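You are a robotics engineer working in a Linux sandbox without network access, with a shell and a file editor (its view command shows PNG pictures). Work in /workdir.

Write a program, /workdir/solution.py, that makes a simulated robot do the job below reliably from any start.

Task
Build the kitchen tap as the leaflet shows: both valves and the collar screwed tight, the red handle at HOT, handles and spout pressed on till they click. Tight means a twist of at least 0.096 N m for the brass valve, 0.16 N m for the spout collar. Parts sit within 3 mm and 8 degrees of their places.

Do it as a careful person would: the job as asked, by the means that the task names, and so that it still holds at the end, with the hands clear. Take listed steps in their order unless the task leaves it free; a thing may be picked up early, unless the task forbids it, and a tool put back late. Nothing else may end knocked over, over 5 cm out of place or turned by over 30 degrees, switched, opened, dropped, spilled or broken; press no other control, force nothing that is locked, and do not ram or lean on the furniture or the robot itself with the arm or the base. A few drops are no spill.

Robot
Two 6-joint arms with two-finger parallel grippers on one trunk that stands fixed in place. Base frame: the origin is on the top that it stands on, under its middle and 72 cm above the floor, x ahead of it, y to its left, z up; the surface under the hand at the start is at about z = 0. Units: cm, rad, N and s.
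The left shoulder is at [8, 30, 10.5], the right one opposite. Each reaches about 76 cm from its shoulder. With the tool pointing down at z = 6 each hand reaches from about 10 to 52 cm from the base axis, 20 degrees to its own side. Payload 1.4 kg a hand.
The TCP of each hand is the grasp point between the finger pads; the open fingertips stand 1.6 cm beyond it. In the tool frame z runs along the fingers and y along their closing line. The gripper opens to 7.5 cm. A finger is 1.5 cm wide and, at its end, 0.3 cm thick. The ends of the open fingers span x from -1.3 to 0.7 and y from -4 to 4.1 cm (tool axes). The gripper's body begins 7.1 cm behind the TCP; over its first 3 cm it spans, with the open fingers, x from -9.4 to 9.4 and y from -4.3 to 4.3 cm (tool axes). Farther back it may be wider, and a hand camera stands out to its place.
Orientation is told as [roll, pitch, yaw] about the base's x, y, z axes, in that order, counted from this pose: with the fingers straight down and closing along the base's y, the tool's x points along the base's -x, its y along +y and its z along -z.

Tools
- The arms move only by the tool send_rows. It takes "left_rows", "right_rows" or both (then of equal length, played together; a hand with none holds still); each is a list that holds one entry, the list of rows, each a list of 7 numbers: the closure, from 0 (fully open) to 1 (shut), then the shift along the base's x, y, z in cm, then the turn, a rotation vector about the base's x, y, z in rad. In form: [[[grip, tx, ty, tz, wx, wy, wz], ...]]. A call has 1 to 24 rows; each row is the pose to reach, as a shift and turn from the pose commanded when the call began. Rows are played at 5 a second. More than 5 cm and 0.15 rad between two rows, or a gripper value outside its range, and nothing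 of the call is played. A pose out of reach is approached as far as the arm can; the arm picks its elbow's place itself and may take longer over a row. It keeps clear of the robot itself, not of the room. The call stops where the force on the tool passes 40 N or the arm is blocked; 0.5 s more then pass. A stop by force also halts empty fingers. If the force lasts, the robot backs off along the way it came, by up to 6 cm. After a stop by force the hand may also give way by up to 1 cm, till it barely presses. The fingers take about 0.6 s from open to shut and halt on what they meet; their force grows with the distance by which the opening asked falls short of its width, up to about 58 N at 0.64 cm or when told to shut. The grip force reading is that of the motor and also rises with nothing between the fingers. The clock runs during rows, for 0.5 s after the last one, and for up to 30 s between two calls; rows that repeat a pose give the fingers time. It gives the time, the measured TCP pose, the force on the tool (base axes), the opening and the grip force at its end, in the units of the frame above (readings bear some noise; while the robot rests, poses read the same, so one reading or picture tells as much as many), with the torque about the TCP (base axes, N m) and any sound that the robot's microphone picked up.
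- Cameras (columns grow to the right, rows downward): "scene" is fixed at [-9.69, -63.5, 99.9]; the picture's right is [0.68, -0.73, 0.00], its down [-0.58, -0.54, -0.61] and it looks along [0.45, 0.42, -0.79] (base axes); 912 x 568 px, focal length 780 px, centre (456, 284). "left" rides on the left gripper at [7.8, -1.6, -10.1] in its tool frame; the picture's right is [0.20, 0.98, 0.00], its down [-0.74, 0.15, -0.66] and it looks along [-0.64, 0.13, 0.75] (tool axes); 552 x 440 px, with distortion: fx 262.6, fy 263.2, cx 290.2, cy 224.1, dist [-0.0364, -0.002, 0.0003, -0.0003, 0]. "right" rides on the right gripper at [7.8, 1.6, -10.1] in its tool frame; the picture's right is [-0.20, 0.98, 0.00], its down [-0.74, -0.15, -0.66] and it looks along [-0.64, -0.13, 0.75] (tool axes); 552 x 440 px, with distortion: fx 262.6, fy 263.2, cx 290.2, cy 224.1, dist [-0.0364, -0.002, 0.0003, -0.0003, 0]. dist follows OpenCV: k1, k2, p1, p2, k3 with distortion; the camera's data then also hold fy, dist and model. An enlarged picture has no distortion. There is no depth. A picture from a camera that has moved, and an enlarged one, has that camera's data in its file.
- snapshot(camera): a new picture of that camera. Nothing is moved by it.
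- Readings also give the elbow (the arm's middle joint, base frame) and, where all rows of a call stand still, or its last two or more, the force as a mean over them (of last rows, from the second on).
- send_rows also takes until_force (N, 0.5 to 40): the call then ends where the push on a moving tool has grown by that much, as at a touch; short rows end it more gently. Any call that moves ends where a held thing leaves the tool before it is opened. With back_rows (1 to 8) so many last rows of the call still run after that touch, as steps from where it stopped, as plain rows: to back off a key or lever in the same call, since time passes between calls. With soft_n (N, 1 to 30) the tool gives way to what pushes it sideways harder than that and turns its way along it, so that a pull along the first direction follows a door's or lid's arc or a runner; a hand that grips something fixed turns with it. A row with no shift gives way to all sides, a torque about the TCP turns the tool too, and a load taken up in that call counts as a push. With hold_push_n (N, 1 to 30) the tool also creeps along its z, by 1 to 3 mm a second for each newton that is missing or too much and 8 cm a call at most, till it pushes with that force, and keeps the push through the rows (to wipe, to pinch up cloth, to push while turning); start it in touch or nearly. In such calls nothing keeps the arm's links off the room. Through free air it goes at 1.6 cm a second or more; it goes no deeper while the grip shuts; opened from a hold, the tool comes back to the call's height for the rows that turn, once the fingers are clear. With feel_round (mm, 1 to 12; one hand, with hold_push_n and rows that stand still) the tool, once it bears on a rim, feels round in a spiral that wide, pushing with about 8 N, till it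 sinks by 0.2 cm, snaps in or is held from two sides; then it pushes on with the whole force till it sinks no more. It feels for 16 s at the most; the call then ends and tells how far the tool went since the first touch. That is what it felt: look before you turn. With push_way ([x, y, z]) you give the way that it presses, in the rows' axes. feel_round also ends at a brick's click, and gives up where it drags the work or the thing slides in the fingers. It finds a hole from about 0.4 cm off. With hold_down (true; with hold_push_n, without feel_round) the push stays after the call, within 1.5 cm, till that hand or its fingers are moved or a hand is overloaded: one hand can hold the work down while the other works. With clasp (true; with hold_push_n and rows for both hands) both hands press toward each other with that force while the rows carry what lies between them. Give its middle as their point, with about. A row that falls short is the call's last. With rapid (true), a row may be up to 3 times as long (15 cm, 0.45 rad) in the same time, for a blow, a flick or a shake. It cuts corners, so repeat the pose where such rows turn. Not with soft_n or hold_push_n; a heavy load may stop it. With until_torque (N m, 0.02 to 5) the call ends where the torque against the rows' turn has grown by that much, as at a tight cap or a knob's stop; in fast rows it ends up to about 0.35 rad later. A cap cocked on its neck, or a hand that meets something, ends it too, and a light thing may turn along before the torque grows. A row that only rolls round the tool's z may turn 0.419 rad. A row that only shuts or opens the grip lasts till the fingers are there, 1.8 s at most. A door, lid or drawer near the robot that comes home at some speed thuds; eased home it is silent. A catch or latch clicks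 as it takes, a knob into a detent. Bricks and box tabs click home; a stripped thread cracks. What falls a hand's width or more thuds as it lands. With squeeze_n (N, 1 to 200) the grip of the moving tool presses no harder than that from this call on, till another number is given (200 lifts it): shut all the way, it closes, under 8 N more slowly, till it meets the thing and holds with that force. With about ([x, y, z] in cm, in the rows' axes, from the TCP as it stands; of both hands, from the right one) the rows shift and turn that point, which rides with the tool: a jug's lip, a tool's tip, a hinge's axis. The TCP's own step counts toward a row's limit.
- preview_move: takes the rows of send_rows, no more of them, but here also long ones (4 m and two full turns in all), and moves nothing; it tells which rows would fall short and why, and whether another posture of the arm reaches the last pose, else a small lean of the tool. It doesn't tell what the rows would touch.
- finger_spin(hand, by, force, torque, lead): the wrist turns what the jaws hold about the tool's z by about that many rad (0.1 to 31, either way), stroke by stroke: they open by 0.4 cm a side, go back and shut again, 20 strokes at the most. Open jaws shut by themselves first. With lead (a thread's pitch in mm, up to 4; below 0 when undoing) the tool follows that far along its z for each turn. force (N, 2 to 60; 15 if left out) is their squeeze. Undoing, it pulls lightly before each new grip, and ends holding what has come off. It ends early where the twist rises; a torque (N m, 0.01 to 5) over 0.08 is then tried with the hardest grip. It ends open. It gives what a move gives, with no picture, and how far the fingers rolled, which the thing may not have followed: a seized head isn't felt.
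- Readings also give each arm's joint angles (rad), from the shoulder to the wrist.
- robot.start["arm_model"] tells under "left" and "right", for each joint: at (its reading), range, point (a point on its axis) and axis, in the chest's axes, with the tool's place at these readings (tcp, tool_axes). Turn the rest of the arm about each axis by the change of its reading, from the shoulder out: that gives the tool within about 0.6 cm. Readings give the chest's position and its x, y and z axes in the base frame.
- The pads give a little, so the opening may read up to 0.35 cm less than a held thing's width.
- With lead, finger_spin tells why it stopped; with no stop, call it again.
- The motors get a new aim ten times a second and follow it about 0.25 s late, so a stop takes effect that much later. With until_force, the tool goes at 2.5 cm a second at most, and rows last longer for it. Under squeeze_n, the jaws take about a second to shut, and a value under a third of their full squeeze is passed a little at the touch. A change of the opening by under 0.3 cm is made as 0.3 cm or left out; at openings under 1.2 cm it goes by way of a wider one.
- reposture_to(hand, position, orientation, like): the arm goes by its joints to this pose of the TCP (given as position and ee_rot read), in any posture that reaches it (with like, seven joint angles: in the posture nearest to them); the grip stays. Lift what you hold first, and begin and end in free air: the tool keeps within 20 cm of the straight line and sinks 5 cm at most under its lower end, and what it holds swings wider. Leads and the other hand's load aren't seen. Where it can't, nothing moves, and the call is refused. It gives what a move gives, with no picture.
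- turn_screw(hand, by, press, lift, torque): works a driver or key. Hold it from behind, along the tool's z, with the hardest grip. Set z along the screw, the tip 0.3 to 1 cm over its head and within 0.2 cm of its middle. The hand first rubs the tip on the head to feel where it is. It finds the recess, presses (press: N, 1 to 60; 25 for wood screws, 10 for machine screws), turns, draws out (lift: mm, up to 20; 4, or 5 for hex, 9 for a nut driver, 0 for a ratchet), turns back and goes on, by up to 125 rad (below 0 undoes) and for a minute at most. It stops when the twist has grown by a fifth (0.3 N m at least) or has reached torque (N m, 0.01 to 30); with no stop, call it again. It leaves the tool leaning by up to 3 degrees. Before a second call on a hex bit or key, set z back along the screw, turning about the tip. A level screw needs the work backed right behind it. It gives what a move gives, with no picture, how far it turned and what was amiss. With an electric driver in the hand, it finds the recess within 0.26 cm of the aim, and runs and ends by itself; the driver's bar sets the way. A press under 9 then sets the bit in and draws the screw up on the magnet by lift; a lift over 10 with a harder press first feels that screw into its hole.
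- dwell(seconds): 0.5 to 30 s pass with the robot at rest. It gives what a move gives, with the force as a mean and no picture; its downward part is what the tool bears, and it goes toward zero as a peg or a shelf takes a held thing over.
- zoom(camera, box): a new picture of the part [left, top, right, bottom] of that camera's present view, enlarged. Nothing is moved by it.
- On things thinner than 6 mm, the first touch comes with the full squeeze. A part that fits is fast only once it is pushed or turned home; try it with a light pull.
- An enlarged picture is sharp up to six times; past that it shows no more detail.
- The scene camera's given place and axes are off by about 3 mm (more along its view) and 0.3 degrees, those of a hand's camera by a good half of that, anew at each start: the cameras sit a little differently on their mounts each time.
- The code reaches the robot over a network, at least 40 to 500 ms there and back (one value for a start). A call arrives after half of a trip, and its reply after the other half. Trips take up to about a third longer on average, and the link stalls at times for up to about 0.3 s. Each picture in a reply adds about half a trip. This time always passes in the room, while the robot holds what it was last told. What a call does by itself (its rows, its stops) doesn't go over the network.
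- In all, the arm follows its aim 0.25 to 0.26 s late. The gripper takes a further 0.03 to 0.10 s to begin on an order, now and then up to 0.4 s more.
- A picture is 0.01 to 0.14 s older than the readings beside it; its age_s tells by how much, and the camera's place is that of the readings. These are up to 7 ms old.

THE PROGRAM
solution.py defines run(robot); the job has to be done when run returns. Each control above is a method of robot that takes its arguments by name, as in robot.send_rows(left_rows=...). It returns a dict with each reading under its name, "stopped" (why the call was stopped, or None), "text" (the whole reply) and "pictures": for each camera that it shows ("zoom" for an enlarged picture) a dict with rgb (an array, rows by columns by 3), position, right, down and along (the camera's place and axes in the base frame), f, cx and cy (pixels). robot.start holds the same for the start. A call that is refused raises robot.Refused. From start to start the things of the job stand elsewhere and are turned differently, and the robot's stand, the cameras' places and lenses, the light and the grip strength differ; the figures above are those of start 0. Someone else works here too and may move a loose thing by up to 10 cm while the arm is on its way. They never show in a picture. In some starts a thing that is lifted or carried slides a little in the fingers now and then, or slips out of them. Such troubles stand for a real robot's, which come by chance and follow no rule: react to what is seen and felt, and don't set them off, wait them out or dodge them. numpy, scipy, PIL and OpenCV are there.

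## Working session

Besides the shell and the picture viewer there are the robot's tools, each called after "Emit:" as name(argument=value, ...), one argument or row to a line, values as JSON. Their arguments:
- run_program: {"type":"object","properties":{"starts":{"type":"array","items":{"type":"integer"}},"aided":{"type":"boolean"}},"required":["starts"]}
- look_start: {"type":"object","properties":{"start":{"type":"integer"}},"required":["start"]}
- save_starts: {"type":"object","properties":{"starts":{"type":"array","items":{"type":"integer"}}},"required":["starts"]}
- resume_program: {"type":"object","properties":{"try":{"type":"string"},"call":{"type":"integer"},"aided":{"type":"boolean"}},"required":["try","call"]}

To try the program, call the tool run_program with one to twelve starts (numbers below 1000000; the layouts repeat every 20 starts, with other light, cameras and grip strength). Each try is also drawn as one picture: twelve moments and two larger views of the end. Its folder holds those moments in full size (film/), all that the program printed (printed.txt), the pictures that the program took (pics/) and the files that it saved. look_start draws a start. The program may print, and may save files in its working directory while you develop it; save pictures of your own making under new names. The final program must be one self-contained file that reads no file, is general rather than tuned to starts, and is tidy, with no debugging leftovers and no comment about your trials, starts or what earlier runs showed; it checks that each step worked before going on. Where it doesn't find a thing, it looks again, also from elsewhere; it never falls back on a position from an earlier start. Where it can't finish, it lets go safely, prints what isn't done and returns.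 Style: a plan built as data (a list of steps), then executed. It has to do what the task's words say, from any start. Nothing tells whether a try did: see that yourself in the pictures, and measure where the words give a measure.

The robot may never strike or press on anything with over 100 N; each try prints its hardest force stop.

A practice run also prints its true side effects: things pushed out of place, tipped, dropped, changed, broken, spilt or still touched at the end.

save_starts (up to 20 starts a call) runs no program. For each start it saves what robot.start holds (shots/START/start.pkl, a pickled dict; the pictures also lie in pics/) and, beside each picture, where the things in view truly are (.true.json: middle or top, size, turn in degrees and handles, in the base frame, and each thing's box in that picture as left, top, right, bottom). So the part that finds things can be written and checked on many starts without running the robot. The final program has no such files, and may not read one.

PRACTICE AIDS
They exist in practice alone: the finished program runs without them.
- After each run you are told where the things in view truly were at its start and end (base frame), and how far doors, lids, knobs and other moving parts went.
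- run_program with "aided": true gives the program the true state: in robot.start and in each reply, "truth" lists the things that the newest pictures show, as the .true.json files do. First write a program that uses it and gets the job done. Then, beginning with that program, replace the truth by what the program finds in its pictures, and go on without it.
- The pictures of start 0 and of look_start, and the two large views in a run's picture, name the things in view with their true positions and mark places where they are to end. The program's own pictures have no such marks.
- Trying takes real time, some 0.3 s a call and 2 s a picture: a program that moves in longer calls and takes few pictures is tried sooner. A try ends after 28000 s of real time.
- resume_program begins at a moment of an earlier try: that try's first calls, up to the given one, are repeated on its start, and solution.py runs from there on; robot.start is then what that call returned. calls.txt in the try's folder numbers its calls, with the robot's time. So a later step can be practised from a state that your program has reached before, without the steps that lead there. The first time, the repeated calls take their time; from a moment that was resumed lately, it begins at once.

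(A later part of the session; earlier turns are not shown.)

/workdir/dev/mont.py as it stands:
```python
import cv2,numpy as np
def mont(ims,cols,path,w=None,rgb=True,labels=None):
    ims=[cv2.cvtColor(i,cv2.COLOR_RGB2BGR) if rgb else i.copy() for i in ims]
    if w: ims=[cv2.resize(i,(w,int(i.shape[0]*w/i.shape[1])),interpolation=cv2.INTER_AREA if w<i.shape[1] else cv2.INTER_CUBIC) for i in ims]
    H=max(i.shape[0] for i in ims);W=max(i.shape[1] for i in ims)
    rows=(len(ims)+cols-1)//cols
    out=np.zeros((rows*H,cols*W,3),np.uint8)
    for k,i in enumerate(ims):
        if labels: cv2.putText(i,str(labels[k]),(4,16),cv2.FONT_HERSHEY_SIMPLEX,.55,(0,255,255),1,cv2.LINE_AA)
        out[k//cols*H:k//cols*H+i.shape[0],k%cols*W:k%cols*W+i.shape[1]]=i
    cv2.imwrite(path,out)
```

```bash
cd /workdir && cat src/30_vision.py src/40_hand.py
```

```text
# ---------------------------------------------------------------- fitting shapes to pictures

def behind_solids(points, eye, solids, slack=0.02):
    """Which points a shape's tubes hide from the eye (all in the shape's frame)."""
    hidden = np.zeros(len(points), bool)
    ray = eye - points
    rise = np.where(np.abs(ray[:, 2]) < 1e-6, 1e-6, ray[:, 2])
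    flat = ray[:, :2]
    for x, y, inner, outer, z0, z1 in solids:
        a, b = (z0 + slack - points[:, 2]) / rise, (z1 - slack - points[:, 2]) / rise
        first, last = np.clip(np.minimum(a, b), 0, 1), np.clip(np.maximum(a, b), 0, 1)
        start = points[:, :2] - (x, y)
        nearest = np.clip(-(start * flat).sum(1) / ((flat * flat).sum(1) + 1e-9), first, last)
        far0, far1, near = (norm(start + t[:, None] * flat, axis=1) for t in (first, last, nearest))
        hidden |= (last > first) & (near < outer - slack) & (np.maximum(far0, far1) > inner + slack)
    return hidden


def behind_gripper(points, eye, width):
    """Which points the gripper hides from the eye (all in the tool's frame)."""
    blocks = [[(0, 0, 1, -4.6), (1, 0, 0, 1.6), (0, 1, 0, 8), (0, -1, 0, 8)]]  # a x + b y + c z <= d
    for s in (1, -1):
        blocks.append([(0, -s, 0, 0.06 - width / 2), (1, 0, 0, 0.8), (0, 0, 1, 1.72), (-1, 0, 1.0, 2.35),
                       (0, s, 0.3, width / 2 + 0.9)])
    hidden = np.zeros(len(points), bool)
    for block in np.array(blocks[0], float), np.array(blocks[1], float), np.array(blocks[2], float):
        room = block[:, 3] - points @ block[:, :3].T
        rate = (eye - points) @ block[:, :3].T
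        rate[np.abs(rate) < 1e-9] = 1e-9
        first = np.where(rate < 0, room / rate, 0).max(1).clip(0)
        last = np.where(rate > 0, room / rate, 1).min(1).clip(max=1)
        hidden |= last > first
    return hidden


class View:
    """A picture without distortion, with the poses of its camera and of the hand that bore it."""

    def __init__(self, picture, camera, tool=None, width=None):
        self.rgb = picture["rgb"]
        self.image = cv2.GaussianBlur(self.rgb.astype(np.float32), (0, 0), 0.8)
        self.focal = picture["f"]
        self.centre = np.array([picture["cx"], picture["cy"]]) - 0.5
        self.camera, self.tool, self.width = camera, tool, width
        self.maps = None

    @property
    def eye(self):
        return self.camera[:3, 3]

    def correct(self, change):
        self.camera, self.tool = change @ self.camera, change @ self.tool

    def pixels(self, points):
        seen = (points - self.eye) @ self.camera[:3, :3]
        return self.centre + self.focal * seen[..., :2] / np.maximum(seen[..., 2:], 0.01)

    def inside(self, pixels):
        return ((pixels > 3) & (pixels < np.array(self.rgb.shape[1::-1]) - 4)).all(-1)

    def shows(self, points, others=()):
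        """Which points lie in the picture and are hidden neither by the gripper nor by other things."""
        free = self.inside(self.pixels(points))
        if self.width is not None:
            back = inv(self.tool)
            free &= ~behind_gripper(carry(back, points), carry(back, self.eye), self.width)
        for shape, pose in others:
            back = inv(pose)
            free &= ~behind_solids(carry(back, points), carry(back, self.eye), shape.solids, -0.03)
        return free

    def outline(self, shape, pose, others=(), spacing=5):
        """The shape's visible edge points (its own frame), their pixels and the normals there."""
        eye = carry(inv(pose), self.eye)
        step = spacing * norm(eye - shape.middle) / self.focal
        points, ways = (np.vstack(part) for part in zip(*(edge(eye, step) for edge in shape.edges)))
        keep = ~behind_solids(points, eye, shape.solids) & self.shows(carry(pose, points), others)
        points, ways = points[keep], ways[keep]
        pixels = self.pixels(carry(pose, points))
        along = unit(self.pixels(carry(pose, points + 0.01 * ways)) - pixels)
        return points, pixels, along[:, ::-1] * (-1, 1)

    def edges_across(self, pixels, normals, reach):
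        """Offsets and strengths of the picture's edges on short lines across the outline."""
        offsets = np.arange(-reach - 2, reach + 3.0)
        lines = pixels[:, None] + offsets[None, :, None] * normals[:, None]
        profile = 0
        for aside in (-2, 0, 2):
            grid = (lines + aside * (normals[:, ::-1] * (1, -1))[:, None]).astype(np.float32)
            profile = profile + cv2.remap(self.image, grid, None, cv2.INTER_LINEAR,
                                          borderMode=cv2.BORDER_REPLICATE) / 3
        slope = norm(profile[:, 2:] - profile[:, :-2], axis=2) / 2
        before, here, after = slope[:, :-2], slope[:, 1:-1], slope[:, 2:]
        peak = (here > before) & (here >= after)
        nudge = 0.5 * (before - after) / np.minimum(before - 2 * here + after, -1e-6)
        return offsets[2:-2] + np.where(peak, nudge, 0), np.where(peak, here ** 2 / (here ** 2 + 25), 0)

    def edge_maps(self):
        """Eight maps that tell where the picture has an edge with a given normal."""
        if self.maps is None:
            gx, gy = cv2.Sobel(self.image, -1, 1, 0) / 8, cv2.Sobel(self.image, -1, 0, 1) / 8
            xx, xy, yy = (gx * gx).sum(2), (gx * gy).sum(2), (gy * gy).sum(2)
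            self.maps = []
            for angle in np.arange(8) * np.pi / 8:
                c, s = np.cos(angle), np.sin(angle)
                across = c * c * xx + 2 * c * s * xy + s * s * yy
                strength = np.maximum(across - 3 * (xx + yy - across), 0).astype(np.float32)
                self.maps.append(cv2.GaussianBlur(strength / (strength + 25), (0, 0), self.focal / 330 + 0.3))
            self.maps = np.array(self.maps)
        return self.maps


def direction_bins(normals):
    return np.round(np.arctan2(normals[:, 1], normals[:, 0]) / (np.pi / 8)).astype(int) % 8


def slide(view, shape, pose, others, reach, count):
    """The likeliest poses that sliding the outline across the picture by up to reach gives."""
    points, pixels, normals = view.outline(shape, pose, others)
    if len(points) < 12:
        return []
    depth = (carry(pose, points.mean(0)) - view.eye) @ view.camera[:3, 2]
    span = int(min(reach * view.focal / depth, 120)) + 1
    maps = np.pad(view.edge_maps(), ((0, 0), (span, span), (span, span)))
    votes = np.zeros((2 * span + 1, 2 * span + 1), np.float32)
    for (x, y), k in zip(np.round(pixels).astype(int), direction_bins(normals)):
        votes += maps[k, y:y + 2 * span + 1, x:x + 2 * span + 1]
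    peaks = np.argwhere(votes == cv2.dilate(votes, np.ones((7, 7))))
    peaks = peaks[np.argsort(-votes[tuple(peaks.T)])][:count]
    return [shifted(pose, view.camera[:3, :2] @ (peak[::-1] - span) * depth / view.focal) for peak in peaks]


def refine(views, shape, pose, prior, others=(), widths=(5, 3.5, 2.5, 1.8, 1.3, 1.0, 0.8)):
    """Draws the outline onto the pictures' edges. Gives the pose and the share of it that has an edge."""
    guess, pivot, turn_spread, shift_spread = prior
    stiffness = np.diag(np.r_[np.ones(3) * turn_spread, np.ones(3) * shift_spread] ** -2.0)
    support = np.zeros(1)
    for width in widths:
        lines = []
        for view in views:
            points, pixels, normals = view.outline(shape, pose, others)
            if len(points):
                lines.append((view, points, pixels, normals, *view.edges_across(pixels, normals, int(3 * width) + 3)))
        if sum(len(item[1]) for item in lines) < 12:
            return pose, 0.0
        for _ in range(5):
            change = pose @ inv(guess)
            centre = carry(change, pivot)
            matrix = stiffness.copy()
            pull = -stiffness @ np.r_[rotvec(change), centre - pivot]
            support = []
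            for view, points, pixels, normals, offsets, strengths in lines:
                world = carry(pose, points)
                seen = (world - view.eye) @ view.camera[:3, :3]
                miss = offsets - ((view.pixels(world) - pixels) * normals).sum(1, keepdims=True)
                weights = strengths * np.exp(-0.5 * (miss / width) ** 2)
                total = weights.sum(1)
                miss = (weights * miss).sum(1) / (total + 1e-9)
                trust = total / (total + 0.15) / (2 * width) ** 2
                slope = np.c_[normals, -(normals * seen[:, :2]).sum(1) / seen[:, 2]] * view.focal / seen[:, 2:]
                slope = slope @ view.camera[:3, :3].T
                rows = np.c_[np.cross(world - centre, slope), slope]
                matrix += rows.T @ (rows * trust[:, None])
                pull += rows.T @ (trust * miss)
                support.append(np.minimum(total, 1))
            step = np.linalg.solve(matrix, pull)
            pose = shifted(turned(pose, step[:3], centre), step[3:])
    return pose, float(np.concatenate(support).mean())


def fit(views, shape, guess, turn_spread, shift_spread, pivot=None, others=(), starts=None):
    """The pose near a guess at which a shape best fits the pictures, and its score (0 to 1)."""
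    pivot = carry(guess, shape.middle) if pivot is None else pivot
    prior = guess, pivot, turn_spread, shift_spread
    tries = []
    for start in starts or [guess]:
        tries += [start] + slide(views[0], shape, start, others, 2.5 * np.max(shift_spread), 2)
    return max((refine(views, shape, start, prior, others) for start in tries), key=lambda found: found[1])


# ---------------------------------------------------------------- one hand

WIDE, MEDIUM, CLOSE = (0, 0, 552, 440), (120, 10, 460, 282), (190, 100, 390, 260)  # parts of the picture


class Hand:
    """Moves one arm by poses in the true frame; its camera keeps the readings' error known."""

    def __init__(self, robot, side):
        self.robot, self.side = robot, side
        start = robot.start
        self.arm = Arm(start["arm_model"][side], frame(clean(np.array(start["chest axes"]).T), start["chest position"]))
        self.note(start)
        self.read = frame(self.arm.tool[:3, :3], self.read[:3, 3])
        self.aim = self.read.copy()  # the pose last commanded
        self.mount = inv(self.read) @ self.camera_pose(start["pictures"][side])
        self.mount_error = np.zeros(3)
        self.twist, self.shift = np.eye(3), np.zeros(3)  # from read to true
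        self.closure, self.squeeze = 0.0, 200
        self.hold = None  # pose of the held part in the tool's frame

    # -- readings

    def note(self, reply):
        self.reply = reply
        angles = reply[self.side + "_ee_rot"]
        self.read = frame(Rotation.from_euler("xyz", angles).as_matrix() @ TOOL_DOWN, reply[self.side + "_position"])
        self.force = np.array(reply[self.side + "_wrist_force"], float)
        self.torque = np.array(reply[self.side + "_torque"], float)
        self.width = reply[self.side + "_grip_width"]

    @property
    def pose(self):
        return frame(self.twist @ self.read[:3, :3], self.read[:3, 3] + self.shift)

    def as_read(self, pose):
        return frame(self.twist.T @ pose[:3, :3], pose[:3, 3] - self.shift)

    def correct(self, change, views=()):
        """Takes in that the hand is truly at change @ pose."""
        true = change @ self.pose
        self.twist, self.shift = clean(true[:3, :3] @ self.read[:3, :3].T), true[:3, 3] - self.read[:3, 3]
        for view in views:
            view.correct(change)

    def margin(self, pose):
        return self.arm.margin(self.as_read(pose))

    def within_reach(self, pose):
        """The pose, leaning outward about the fingertips as far as the wrist needs it."""
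        axis = rot(self.arm.bearing(pose[:3, 3]) * UP) @ (0, -1, 0)
        for lean in np.arange(0, 50, 3) * DEG:
            leaning = turned(pose, lean * axis, carry(pose, TIP * UP))
            if self.margin(leaning) > 0.03:
                return leaning
        return pose

    @property
    def lag(self):
        """How far the commanded pose is ahead of the hand: shift, and turn about the vertical."""
        return np.r_[self.aim[:3, 3] - self.read[:3, 3], rotvec(self.aim[:3, :3] @ self.read[:3, :3].T)[2]]

    # -- pictures

    @staticmethod
    def camera_pose(picture):
        return frame(clean(np.array([picture["right"], picture["down"], picture["along"]]).T), picture["position"])

    def look(self, box=MEDIUM):
        picture = self.robot.zoom(camera=self.side, box=list(box))["pictures"]["zoom"]
        self.read = self.camera_pose(picture) @ inv(self.mount)
        return View(picture, self.pose @ shifted(self.mount, self.mount_error), self.pose, self.width)

    def find_fingers(self):
        """Measures where the camera really sits, from the outline of the open fingers."""
        view = self.look((170, 120, 410, 312))
        view.width = None
        pose, score = fit([view], finger_shape(self.width), view.tool, 0.004, 0.25, pivot=view.eye)
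        if score > 0.45:
            self.mount_error -= carry(inv(view.tool) @ pose, TIP * UP) - TIP * UP
        return score > 0.45

    # -- moves

    def send(self, aims, closures=None, **options):
        """Plays commanded poses as rows. Gives the reason if the robot stopped them."""
        closures = [self.closure] * len(aims) if closures is None else closures
        for first in range(0, len(aims), 24):
            batch = list(zip(aims, closures))[first:first + 24]
            rows = [[float(v) for v in (closure, *(aim[:3, 3] - self.aim[:3, 3]), *rotvec(aim[:3, :3] @ self.aim[:3, :3].T))]
                    for aim, closure in batch]
            self.note(self.robot.send_rows(**{self.side + "_rows": [rows]}, squeeze_n=self.squeeze, **options))
            self.aim, self.closure = batch[-1]
            if self.reply["stopped"] or "out of reach" in self.reply["text"]:
                self.aim = self.read.copy()  # the robot goes on from where it got to
                return self.reply["stopped"]
        return None

    def rows_to(self, aims, pace=2.5, turn_pace=0.13):
        """Commanded poses along straight lines through the aims."""
        rows, last = [], self.aim
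        for aim in aims:
            turn = norm(rotvec(aim[:3, :3] @ last[:3, :3].T))
            count = int(max(norm(aim[:3, 3] - last[:3, 3]) / pace, turn / turn_pace)) + 1
            rows += [between(last, aim, share) for share in np.arange(1, count + 1) / count]
            last = aim
        return rows

    def play(self, aims, pace=2.5, width=None):
        """Plays a move that nothing should stop."""
        rows = self.rows_to(aims, pace)
        closure = self.closure if width is None else 1 - width / OPEN
        stop = self.send(rows + rows[-1:], [closure] * (len(rows) + 1))
        if stop:
            raise Trouble(f"the {self.side} arm was stopped: {stop}")

    def glide(self, *goals, pace=2.5, width=None):
        """Goes through free air, to within some millimetres."""
        self.play([self.as_read(goal) for goal in goals], pace, width)

    def aim_for(self, goal):
        """What to command for a goal nearby, if the arm goes on trailing its aim as it does now."""
        goal = self.as_read(goal)
        return frame(clean(goal[:3, :3] @ self.read[:3, :3].T @ self.aim[:3, :3]),
                     goal[:3, 3] - self.read[:3, 3] + self.aim[:3, 3])

    def nudge(self, goal, pace=0.6):
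        self.play([self.aim_for(goal)], pace)

    def settle(self, goal, point=np.zeros(3), aside=0.06, high=0.15):
        """Creeps in free air till the point (tool frame) is where the goal puts it."""
        for _ in range(7):
            miss = carry(goal, point) - carry(self.pose, point)
            askew = norm(rotvec(goal[:3, :3] @ self.pose[:3, :3].T)) > 1.2 * DEG
            if norm(miss[:2]) < aside and abs(miss[2]) < high and not askew:
                return True
            miss[2] *= 0.75 * (abs(miss[2]) > high / 2)  # the shoulder sticks and then jumps
            step = shifted(self.pose, miss)
            if askew:
                step = turned(step, rotvec(goal[:3, :3] @ step[:3, :3].T), carry(step, point))
            self.nudge(step, max(0.12, norm(miss) / 6))
        return False

    def relax(self):
        """Stops pushing."""
        self.play([self.read])

    def grip(self, squeeze):
        self.squeeze = squeeze
        self.send([self.aim] * 7, [1.0] * 7)

    def spread(self, width):
        self.send([self.aim] * 3, [1 - width / OPEN] * 3)
```

```bash
cd /workdir && cat src/50_job.py
```

```text
# ---------------------------------------------------------------- the job

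@dataclass(frozen=True)
class Handling:
    """How a kind of part is held and where it goes. Heights on the tap are those of its foot."""
    width: float  # between the fingers
    height: float
    tips: float  # the fingertips reach down to this height on the part
    squeeze: float
    mouth: float  # here it meets the first thing on its way down
    let_go: float  # here it is let go
    home: float  # here it ends


HANDLING = {
    "valve": Handling(HEX_FLATS, 5.4, 2.65, 25, BOSS, 8.15, 7.4),
    "shroud": Handling(4.0, 1.8, 0.6, 20, 12.8, BOSS, BOSS),
    "red handle": Handling(4.1, 3.05, 1.0, 25, 12.8, 11.4, 11.4),
    "blue handle": Handling(4.1, 3.05, 1.0, 25, 12.8, 11.4, 11.4),
    "limiter": Handling(2.2, 1.2, 0.5, 15, NIPPLE, NIPPLE - 0.4, 6.8),
    "bush": Handling(2.3, 2.8, 1.7, 15, NIPPLE, NIPPLE - 1.5, 8.0),
    "collar": Handling(3.8, 2.2, 0.8, 25, NIPPLE, 9.4, 9.4),
}


@dataclass(eq=False)
class Part:
    kind: str
    pose: np.ndarray
    socket: str = None  # where it has been built in

    @property
    def shape(self):
        return SHAPES[self.kind]


def grasp_pose(kind, pose, yaw, tilt):
    """The hand's pose for holding a part that stands at this pose."""
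    axes = tool_axes(yaw, tilt)
    tips = pose[:3, 3] + rot(yaw * UP) @ (0.5 * np.sin(tilt), 0, HANDLING[kind].tips + 0.7 * np.sin(tilt))
    return frame(axes, tips - TIP * axes[:, 2])


def grasp_yaws(kind, pose, bearing):
    """The headings from which a part can be gripped, round the arm's own bearing."""
    if kind == "valve":
        nearest = bearing + wrap(yaw_of(pose) + 30 * DEG - bearing, 60 * DEG)
        return nearest + np.array([-60, 0, 60]) * DEG
    return bearing + np.arange(-75, 76, 15) * DEG


def stood_up(shape, pose):
    return upright(*(carry(pose, shape.middle) - shape.middle), yaw_of(pose))


class Job:
    """What is known of the bench, and the skills that the plan is made of."""

    def __init__(self, robot):
        self.hands = [Hand(robot, "left"), Hand(robot, "right")]
        self.tap = None
        self.parts = []

    # -- what stands where

    def seat(self, socket, height, yaw=0.0):
        return self.tap @ upright(0, SOCKETS[socket], height, yaw)

    def assembly(self, but=None):
        """The shape of the tap as far as it is built."""
        shape = TAP
        for part in self.parts:
            if part.socket and part is not but and part.kind != "limiter":
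                shape = shape.joined(part.shape, inv(self.tap) @ part.pose)
        return shape

    def things(self, but=None):
        return [(TAP, self.tap)] + [(part.shape, part.pose) for part in self.parts if part is not but]

    def clearance(self, pose, width, but=None):
        points = carry(pose, gripper_points(width))
        feet = [(ARM_FOOT, upright(*hand.arm.base, 0)) for hand in self.hands]
        gaps = [shape.gap(carry(inv(at), points)) for shape, at in self.things(but) + feet]
        return min(*gaps, points[:, 2].min() - BOARD + 1.0)

    # -- seeing

    def anchor(self, hand, box=MEDIUM, part=None, turn=1.5 * DEG, shift=0.3):
        """Finds out where the hand truly is, from the tap body in its picture."""
        view = hand.look(box)
        others = [(p.shape, p.pose if p is not part or hand.hold is None else hand.pose @ hand.hold)
                  for p in self.parts if not p.socket or p is part]
        shape = self.assembly(but=part)
        if len(view.outline(shape, self.tap, others)[0]) < 80:
            return False
        pose, score = fit([view], shape, self.tap, turn, shift, hand.pose[:3, 3], others)
        if score > 0.4:
            hand.correct(self.tap @ inv(pose), [view])
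        return score > 0.4

    def close_view(self, hand, point):
        """An enlarged picture round a point."""
        seen = carry(inv(hand.pose @ hand.mount), point)
        u, v = np.clip(np.array([290, 224]) + 263 * seen[:2] / max(seen[2], 1), (100, 80), (452, 360))
        return hand.look((int(u) - 100, int(v) - 80, int(u) + 100, int(v) + 80))

    def sight(self, hand, part, lean, shift):
        """The pose at which a standing part is seen, or None."""
        view = self.close_view(hand, carry(part.pose, part.shape.middle))
        turns = (0, 20, -20) if part.kind == "valve" else (0,)
        starts = [turned(part.pose, a * DEG * UP, part.pose[:3, 3]) for a in turns]
        spread = np.array([lean, lean, 20 * DEG if part.kind == "valve" else lean])
        pose, score = fit([view], part.shape, part.pose, spread, shift, others=self.things(part), starts=starts)
        return pose if score > 0.4 else None

    def locate(self, hand, part, lean=1.5 * DEG, shift=0.3):
        """Finds a loose part anew. As it stands on the level, it also tells the hand's height and lean."""
        pose = self.sight(hand, part, lean, shift)
        if pose is None:
            raise Trouble(f"the {part.kind} is not where it was")
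        stood = stood_up(part.shape, pose)
        stood[2, 3] = part.pose[2, 3]
        hand.correct(stood @ inv(pose))
        part.pose = stood

    def follow(self, hand, part, shift=0.25):
        """Finds how high a part stands in its socket and how it is turned."""
        pose = self.sight(hand, part, 1.0 * DEG, shift)
        if pose is None:
            raise Trouble(f"the {part.kind} is not seen in its socket")
        seen = stood_up(part.shape, pose)
        part.pose = self.seat(part.socket, seen[2, 3], yaw_of(inv(self.tap) @ seen))
        hand.correct(frame(place=part.pose[:3, 3] - seen[:3, 3]))

    def check_hold(self, hand, part):
        """Makes sure that the part is in the fingers, and measures how it sits there."""
        if hand.width < HANDLING[part.kind].width - 0.4:
            raise Trouble(f"the {part.kind} is not in the fingers")
        guess = hand.pose @ hand.hold
        pose, score = fit([hand.look(CLOSE)], part.shape, guess, 1.5 * DEG, 0.15, others=self.things(part))
        if score > 0.35:
            hand.hold = inv(hand.pose) @ pose

    # -- planning and travelling

    def best_yaw(self, hand, part, poses, tilt, yaws, width):
        """The cheapest of these headings for holding the part at all these poses, and its cost."""
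        bearing = hand.arm.bearing(poses[0][:3, 3])
        best = None, np.inf
        for yaw in sorted(yaws, key=lambda yaw: abs(yaw - bearing)):
            cost = abs(yaw - bearing) / (90 * DEG)
            if cost < best[1]:
                grasps = [grasp_pose(part.kind, pose, yaw, tilt) for pose in poses]
                cost += 40 * max(0, 0.1 - min(map(hand.margin, grasps)))
                cost += 3 * max(0, 1.5 - min(self.clearance(grasp, width, part) for grasp in grasps))
                best = min(best, (yaw, cost), key=lambda option: option[1])
        return best

    def plan_carry(self, part, socket):
        """The hand, its tilt and its headings at both ends for taking a part to a socket."""
        how = HANDLING[part.kind]
        source = [part.pose, raised(part.pose, how.height - how.tips + 1.5)]
        target = [self.seat(socket, how.let_go), self.seat(socket, how.mouth + 1.0)]
        options = []
        for hand in self.hands:
            for tilt in np.arange(12, 50, 4) * DEG:
                yaws = grasp_yaws(part.kind, part.pose, hand.arm.bearing(part.pose[:3, 3]))
                pick, cost = self.best_yaw(hand, part, source, tilt, yaws, how.width + 2.2)
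                yaws = grasp_yaws("any", None, hand.arm.bearing(target[0][:3, 3]))
                place, more = self.best_yaw(hand, part, target, tilt, yaws, how.width + 1.4)
                options.append((cost + more + tilt / (15 * DEG), hand, tilt, pick, place))
                if cost + more < 0.4:
                    break
        return min(options, key=lambda option: option[0])[1:]

    def travel(self, hand, goal, part=None, width=None):
        """Goes up, over everything and down to the goal."""
        start = hand.pose
        load = np.zeros((0, 3)) if part is None else carry(hand.hold, [(0, 0, 0)])
        way = [between(start, goal, share) for share in np.linspace(0, 1, 9)]
        lifts = []
        for pose in way:
            lift = 0.0
            while lift < 25 and (self.clearance(raised(pose, lift), max(hand.width, width or 0), part) < 2.0 or
                                 any(shape.gap(carry(inv(at) @ raised(pose, lift), load)) < 3.0
                                     for shape, at in self.things(part) if len(load))):
                lift += 1.0
            lifts.append(pose[2, 3] + lift)
        top = max(lifts[1:-1])
        way = [hand.within_reach(raised(pose, max(0, top - pose[2, 3]))) for pose in way]
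        hand.glide(*way, pace=3.0)
        hand.glide(goal, pace=1.5, width=width)

    def park(self, hand):
        side = np.sign(hand.arm.base[1])
        goal = frame(tool_axes(side * 25 * DEG, 20 * DEG), (*hand.arm.base + (20, side * 9), 20))
        if norm(hand.pose[:3, 3] - goal[:3, 3]) > 3:
            self.travel(hand, goal)

    def call_up(self, hand):
        """Makes room for this hand."""
        for other in self.hands:
            if other is not hand:
                self.park(other)

    # -- taking and putting

    def take(self, hand, part, yaw, tilt):
        how = HANDLING[part.kind]

        def grasp():
            heading = yaw if part.kind != "valve" else grasp_yaws(part.kind, part.pose, yaw)[1]
            return grasp_pose(part.kind, part.pose, heading, tilt)

        self.travel(hand, raised(grasp(), how.height - how.tips + 1.8), width=how.width + 2.2)
        self.locate(hand, part, 3 * DEG, 0.6)
        hand.settle(raised(grasp(), how.height - how.tips + 0.6), TIP * UP, 0.25, 0.6)
        hand.nudge(raised(grasp(), 0.8), 0.3)
        for _ in range(2):
            self.locate(hand, part)
            hand.settle(grasp(), TIP * UP, 0.08, 0.1)
        hand.hold = inv(hand.pose) @ part.pose
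        hand.grip(how.squeeze)
        self.check_hold(hand, part)
        hand.nudge(raised(hand.pose, 2.5))

    def line_up(self, hand, part, goal):
        """Brings the held part's foot to a pose over its socket."""
        for round_, height in enumerate((0.4, 0.0, 0.0)):
            if not self.anchor(hand, part=part, turn=(1 if round_ else 2.5) * DEG, shift=0.3 if round_ else 0.5):
                raise Trouble("the tap body is not seen")
            if round_ == 0:
                self.check_hold(hand, part)
            aim = frame(rot(swing((hand.pose @ hand.hold)[:3, 2], UP)) @ (hand.pose @ hand.hold)[:3, :3], goal[:3, 3])
            hand.settle(raised(aim, height) @ inv(hand.hold), hand.hold[:3, 3], 0.05 if round_ else 0.2, 0.4)

    def lower(self, hand, goal):
        """Lets the held part down to the goal. Gives how far above it the part came to a stop."""
        free = hand.lag[2]
        for _ in range(30):
            miss = goal[:3, 3] - (hand.pose @ hand.hold)[:3, 3]
            if miss[2] > -0.08 or hand.lag[2] < free - 1.1:
                break
            hand.nudge(shifted(hand.pose, (*np.clip(0.7 * miss[:2], -0.1, 0.1), max(miss[2] - 0.08, -0.4))), 0.12)
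            st(hand, f"lower {(hand.pose @ hand.hold)[:3, 3] - goal[:3, 3]}")
        return -miss[2]

    def put(self, kind, socket):
        how = HANDLING[kind]
        loose = [part for part in self.parts if part.kind == kind and not part.socket]
        part = min(loose, key=lambda part: norm(part.pose[:3, 3] - self.seat(socket, 0)[:3, 3]))
        hand, tilt, pick, place = self.plan_carry(part, socket)
        print("plan", kind, socket, hand.side, np.array([tilt, pick, place]) / DEG)
        self.call_up(hand)
        self.take(hand, part, pick, tilt)
        st(hand, f"took {near(hand.pose @ hand.hold, kind)}")
        above = self.seat(socket, how.mouth + 0.6)
        self.travel(hand, grasp_pose(kind, raised(above, 1.3), place, tilt), part)
        self.line_up(hand, part, above)
        st(hand, f"lined {near(hand.pose @ hand.hold, kind)}")
        short = self.lower(hand, self.seat(socket, how.let_go))
        hand.relax()
        hand.spread(hand.width + 1.4)
        part.pose, part.socket, hand.hold = stood_up(part.shape, hand.pose @ hand.hold), socket, None
        if kind not in ("limiter", "bush"):
            self.follow(hand, part)
        st(hand, f"put short {short:.2f} {near(part.pose, kind)}")
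        if kind in ("limiter", "bush", "shroud"):
            part.pose = self.seat(socket, how.home)
        hand.nudge(raised(hand.pose, how.height - how.tips + 1.5), pace=1.0)

    # -- screwing

    def built(self, kind, socket):
        return next(part for part in self.parts if (part.kind, part.socket) == (kind, socket))

    def nearest_hand(self, point):
        return min(self.hands, key=lambda hand: norm(point[:2] - hand.arm.base))

    def screw(self, kind, socket, pitch, torque):
        how, part = HANDLING[kind], self.built(kind, socket)
        hand, tilt, width = self.nearest_hand(part.pose[:3, 3]), 15 * DEG, how.width + 1.7
        bearing = hand.arm.bearing(part.pose[:3, 3])
        self.call_up(hand)
        self.travel(hand, raised(grasp_pose(kind, part.pose, bearing, tilt), how.height - how.tips + 1.0), width=width)
        self.anchor(hand, part=part, turn=2 * DEG)
        self.follow(hand, part)
        hand.settle(raised(grasp_pose(kind, part.pose, bearing, tilt), 0.5), TIP * UP, 0.2, 0.3)
        turned_by = 0.0
        for stroke in range(40):
            if stroke % 3 == 0:
                self.follow(hand, part)
                print("   ", near(part.pose, kind))
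            first = grasp_yaws("valve", part.pose, bearing + 50 * DEG)[1] if kind == "valve" else bearing + 55 * DEG
            back = np.linspace(yaw_of(hand.pose), first, 17)[1:]
            hand.play([hand.aim_for(grasp_pose(kind, part.pose, yaw, tilt)) for yaw in back])
            hand.settle(grasp_pose(kind, part.pose, first, tilt), TIP * UP, 0.15, 0.15)
            hand.grip(how.squeeze)
            axis = carry(hand.aim @ inv(hand.pose), part.pose[:3, 3])
            before = hand.pose
            rows = [raised(turned(hand.aim, -a * UP, axis), -pitch * a / (2 * np.pi)) for a in np.arange(1, 17) * 7.5 * DEG]
            stop = hand.send(rows, until_torque=0.15)
            angle = wrap(yaw_of(before) - yaw_of(hand.pose))
            turned_by += angle
            part.pose = raised(turned(part.pose, -angle * UP, part.pose[:3, 3]), -pitch * angle / (2 * np.pi))
            st(hand, f"stroke {stroke} {turned_by / DEG:.0f}")
            if stop:
                break
            hand.spread(width)
        hand.grip(200)
        for _ in range(20):
            hand.play([turned(hand.aim, -1.2 * DEG * UP, axis)])
            st(hand, f"tighten {near(part.pose, kind)}")
            if -hand.lag[3] * 10 > torque:
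                break
        hand.spread(width)
        self.follow(hand, part)
        st(hand, f"tight {near(part.pose, kind)}")
        part.pose = self.seat(socket, how.home, yaw_of(inv(self.tap) @ part.pose))
        hand.nudge(raised(hand.pose, how.height - how.tips + 1.5), pace=1.0)

    # -- pressing

    def press(self, kind, socket):
        how, part = HANDLING[kind], self.built(kind, socket)
        hand = self.nearest_hand(part.pose[:3, 3])
        bearing = hand.arm.bearing(part.pose[:3, 3])
        corner = np.array([0.4, 0, TIP])
        top = carry(part.pose, how.height * UP)
        axes = hand.within_reach(frame(tool_axes(bearing, 12 * DEG), top + (TIP + 2) * UP))[:3, :3]
        self.call_up(hand)
        self.travel(hand, frame(axes, top + 2 * UP - axes @ corner), width=0)
        self.anchor(hand, part=part, turn=2 * DEG)
        self.follow(hand, part)
        top = carry(part.pose, how.height * UP)
        hand.settle(frame(axes, top + 0.6 * UP - axes @ corner), corner, 0.1, 0.3)
        for _ in range(25):
            hand.play([raised(hand.aim, -0.35)], 0.12)
            st(hand, f"press {carry(hand.pose, corner) - top} {near(part.pose, kind)}")
            if "click" in hand.reply["text"] or hand.force[2] > 33:
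                break
        hand.relax()
        hand.nudge(raised(hand.pose, 2.0))
        self.anchor(hand, part=part)
        self.follow(hand, part)
        st(hand, f"pressed {near(part.pose, kind)}")
```

```bash
cd /workdir && cat body.py dev/hooks.py dev/show.py dev/pr.sh; ls src runs
```

```text
def stub_survey(job):
    job.tap=upright(36.5,-4,0)
    for k,x,y in [('valve',35.5,13),('valve',42.8,13),('red handle',42.5,19.7),('blue handle',38.3,25.7),('shroud',24,-26.8),('shroud',27.5,-33.2),('limiter',25,-13),('bush',25,-5.5),('collar',25,2)]:
        job.parts.append(Part(k,upright(x,y,1.2)))
    job.parts.append(Part('spout',frame(np.array([[0,0,1],[1,0,0],[0,1,0.]]),(22.45,-20.5,3.4))))
    for h in job.hands: print(h.find_fingers(),h.mount_error)
STEPS=[('put','valve','COLD'),('screw','valve','COLD',.18,.4),('put','valve','HOT'),('screw','valve','HOT',.18,.4),
 ('put','shroud','HOT'),('put','shroud','COLD'),('put','red handle','HOT'),('press','red handle','HOT'),('put','blue handle','COLD'),('press','blue handle','COLD'),
 ('put','limiter','middle'),('put','bush','middle'),('put','collar','middle')]
def run(robot):
    robot=Spy(robot); DBG['verbose']=True
    try:
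        job=restored(robot); first=int(RESUME[0]) if job else 0
        if not job: job=Job(robot); stub_survey(job)
        for i,s in list(enumerate(STEPS))[first:]:
            checkpoint(str(i),job); getattr(job,s[0])(*s[1:])
        checkpoint(str(len(STEPS)),job)
    finally: dump()


# ================= development hooks (not part of the final program)
import pickle, time
np.set_printoptions(precision=2, suppress=True, linewidth=200)
DBG = dict(fits=[], calls=0, log=[], robot=None, last=None, verbose=False)
def shape_name(s):
    return 'tap' if s.middle == TAP.middle else next((k for k, v in SHAPES.items() if v is s), 'other')
class Spy:
    def __init__(s, robot): s._r = robot; s.start = robot.start; s.Refused = robot.Refused
    def __getattr__(s, name):
        f = getattr(s._r, name)
        def call(**kw):
            r = f(**kw); DBG['calls'] += 1; DBG['last'] = r
            for p in r.get('pictures', {}).values(): p['call'] = DBG['calls']
            DBG['log'].append((DBG['calls'], name, kw, {k: v for k, v in r.items() if k not in ('pictures',)}))
            if name != 'zoom':
                extra = [l for l in r['text'].split('\n') if not l.startswith(('time_s', 'left_', 'right_', 'chest', 'left joints', 'right joints'))]
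                if extra or r.get('stopped'): print(f"   [{DBG['calls']}] {name}:", r.get('stopped'), extra)
            return r
        return call
_vinit = View.__init__
def _vi(self, picture, *a, **k):
    _vinit(self, picture, *a, **k); self.call = picture.get('call')
View.__init__ = _vi
_fit = fit
def fit(views, shape, guess, turn_spread, shift_spread, pivot=None, others=(), starts=None):
    pose, score = _fit(views, shape, guess, turn_spread, shift_spread, pivot, others, starts)
    DBG['fits'].append(dict(views=[dict(call=v.call, f=v.focal, c=v.centre, camera=v.camera, tool=v.tool, width=v.width) for v in views],
        shape=shape_name(shape), guess=guess, turn=turn_spread, shift=shift_spread, pivot=pivot, others=[(shape_name(s), p) for s, p in others], starts=starts, pose=pose, score=score))
    if DBG['verbose']:
        m = shape.middle
        print(f"   fit#{len(DBG['fits'])-1} [{views[0].call}] {shape_name(shape)} {score:.2f} d={carry(pose,m)-carry(guess,m)} rot={rotvec(pose@inv(guess))/DEG}")
    return pose, score
def plain(o, memo):
    if isinstance(o, Spy): return ('#robot',)
    if isinstance(o, Shape): return ('#shape', shape_name(o))
    if isinstance(o, View): return None
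    if isinstance(o, dict): return {k: plain(v, memo) for k, v in o.items() if k not in ('pictures', 'truth')}
    if isinstance(o, (list, tuple)): return type(o)(plain(v, memo) for v in o)
    if type(o).__name__ in globals() and hasattr(o, '__dict__') and not callable(o):
        if id(o) in memo: return ('#ref', id(o))
        memo[id(o)] = 1
        return ('#obj', type(o).__name__, id(o), plain(o.__dict__, memo))
    return o
def unplain(o, robot, memo):
    if isinstance(o, tuple) and o and isinstance(o[0], str) and o[0].startswith('#'):
        if o[0] == '#robot': return robot
        if o[0] == '#shape': return TAP if o[1] == 'tap' else SHAPES[o[1]]
        if o[0] == '#ref': return memo[o[1]]
        x = object.__new__(globals()[o[1]]); memo[o[2]] = x; x.__dict__.update(unplain(o[3], robot, memo)); return x
    if isinstance(o, dict): return {k: unplain(v, robot, memo) for k, v in o.items()}
    if isinstance(o, (list, tuple)): return type(o)(unplain(v, robot, memo) for v in o)
    return o
def checkpoint(name, state):
    DBG.setdefault('marks', {})[name] = (DBG['calls'], pickle.dumps(plain(state, {}))); print(f"== mark {name} at call {DBG['calls']}")
def restored(robot):
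    import base64
    if not RESUME: return None
    DBG['calls'] = RESUME[1]; DBG['last'] = robot.start
    return unplain(pickle.loads(base64.b64decode(RESUME[2])), robot, {})
def st(h, tag=''):
    print(f"[{DBG['calls']}] {tag} tcp {h.pose[:3,3]} yaw {yaw_of(h.pose)/DEG:.1f} lag {h.aim[:3,3]-h.read[:3,3]} {rotvec(h.aim[:3,:3]@h.read[:3,:3].T)/DEG} F {h.force} T {h.torque} w {h.width}")
def dump():
    pickle.dump(dict(fits=DBG['fits'], log=DBG['log'], marks=DBG.get('marks', {})), open('dbg.pkl', 'wb'))
def truth(name):
    return [(t['centre'], t.get('yaw'), t.get('tilt')) for t in DBG['last'].get('truth', {}).get('things', []) if name in t['name']] if isinstance(DBG['last'].get('truth'), dict) else [(t['centre'], t.get('yaw'), t.get('tilt')) for t in DBG['last'].get('truth', []) if name in t['name']]
def near(pose, kind):
    h = dict(spout=0).get(kind, None)
    c = carry(pose, [0, 0, HANDLING[kind].height / 2]) if kind != 'spout' else carry(pose, [-6.45, 0, 10.75])
    key = {'valve': 'brass', 'red handle': 'red tap', 'blue handle': 'blue tap', 'spout': 'swan'}.get(kind, kind)
    ts = truth(key) or DBG.get('lasttruth', {}).get(key, [])
    if not ts: return f"est {c} lean {lean_of(pose)/DEG:.1f}"
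    t = min(ts, key=lambda t: norm(t[0] - c))
    return f"est {c} lean {lean_of(pose)/DEG:.1f} true {t}"
import sys,glob,pickle,json,os
sys.path.insert(0,'/workdir/dev')
from mont import mont
for f in sorted(glob.glob('/workdir/src/*.py')): exec(open(f).read())
np.set_printoptions(precision=2,suppress=True,linewidth=200)
def rundir(k): return sorted(glob.glob(f'/workdir/runs/{k}*'))[-1] if k!='last' else sorted(glob.glob('/workdir/runs/*/dbg.pkl'))[-1][:-8]
def shp(n): return TAP if n=='tap' else SHAPES.get(n)
def loadrun(k):
    d=rundir(k);return d,pickle.load(open(d+'/dbg.pkl','rb'))
def offset(d,D):
    if 'off' not in D:
        z=[c for c,n,_,_ in D['log'] if n=='zoom'];fs=sorted(glob.glob(d+'/pics/*_zoom.png'),key=lambda s:int(os.path.basename(s).split('_')[0]))
        D['off']=dict(zip(z,fs[-len(z):]))
    return D['off']
def rgbof(d,D,c): return cv2.cvtColor(cv2.imread(offset(d,D)[c]),cv2.COLOR_BGR2RGB)
def viewof(d,D,v):
    w=View(dict(rgb=rgbof(d,D,v['call']),f=v['f'],cx=v['c'][0]+.5,cy=v['c'][1]+.5),v['camera'],v['tool'],v['width']);w.call=v['call'];return w
def overlay(v,items,k=1.0,im=None):
    im=cv2.resize(v.rgb,None,fx=k,fy=k,interpolation=cv2.INTER_CUBIC) if im is None else im
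    for (s,p,o),col in zip(items,[(0,255,0),(255,0,255),(0,255,255),(255,255,0)]*9):
        for u in v.outline(s,p,o)[1]: cv2.circle(im,tuple(np.round(((u+.5)*k-.5)*16).astype(int)),9,col,-1,cv2.LINE_AA,4)
    return im
def pic(d,D,c,k=1.0,ov=True):
    im=cv2.resize(rgbof(d,D,c),None,fx=k,fy=k,interpolation=cv2.INTER_CUBIC);n=0
    for f in D['fits']:
        for v in f['views']:
            if v['call']==c and shp(f['shape']) and ov:
                w=viewof(d,D,v)
                for u in w.outline(shp(f['shape']),f['pose'],[(shp(a),b) for a,b in f['others']])[1]: cv2.circle(im,tuple(np.round(((u+.5)*k-.5)*16).astype(int)),9,(0,255,0) if f['shape']=='tap' else (255,0,255),-1,cv2.LINE_AA,4)
    return im
if __name__=='__main__':
    d,D=loadrun(sys.argv[1]);a=[x for x in sys.argv[2:] if x[0].isdigit()];o=dict(x.split('=') for x in sys.argv[2:] if '=' in x)
    cs=[int(x) for x in a] or sorted(offset(d,D))
    mont([pic(d,D,c,float(o.get('k',1)),o.get('ov','1')=='1') for c in cs],int(o.get('cols',3)),'/workdir/tmp/a.png',labels=cs)
#!/bin/bash
# pr.sh run [grep -v pattern]
cat /workdir/runs/$1*/printed.txt | grep -v "${2:-zzzz}" | sed 's/ lag \(\[[^]]*\]\) \[[^]]*\]/ lag \1/; s/  */ /g; s/\[ /[/g; s/ \]/]/g' | cut -c1-${3:-200}
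runs:
002_start1
003_start5
004_start18
004_start19
004_start2
004_start7
005_start5
006_start7
007_start5
008_start5
009_start5
010_start5
011_start5
012_start5
013_start5

src:
10_geometry.py
20_shapes.py
30_vision.py
40_hand.py
50_job.py
```

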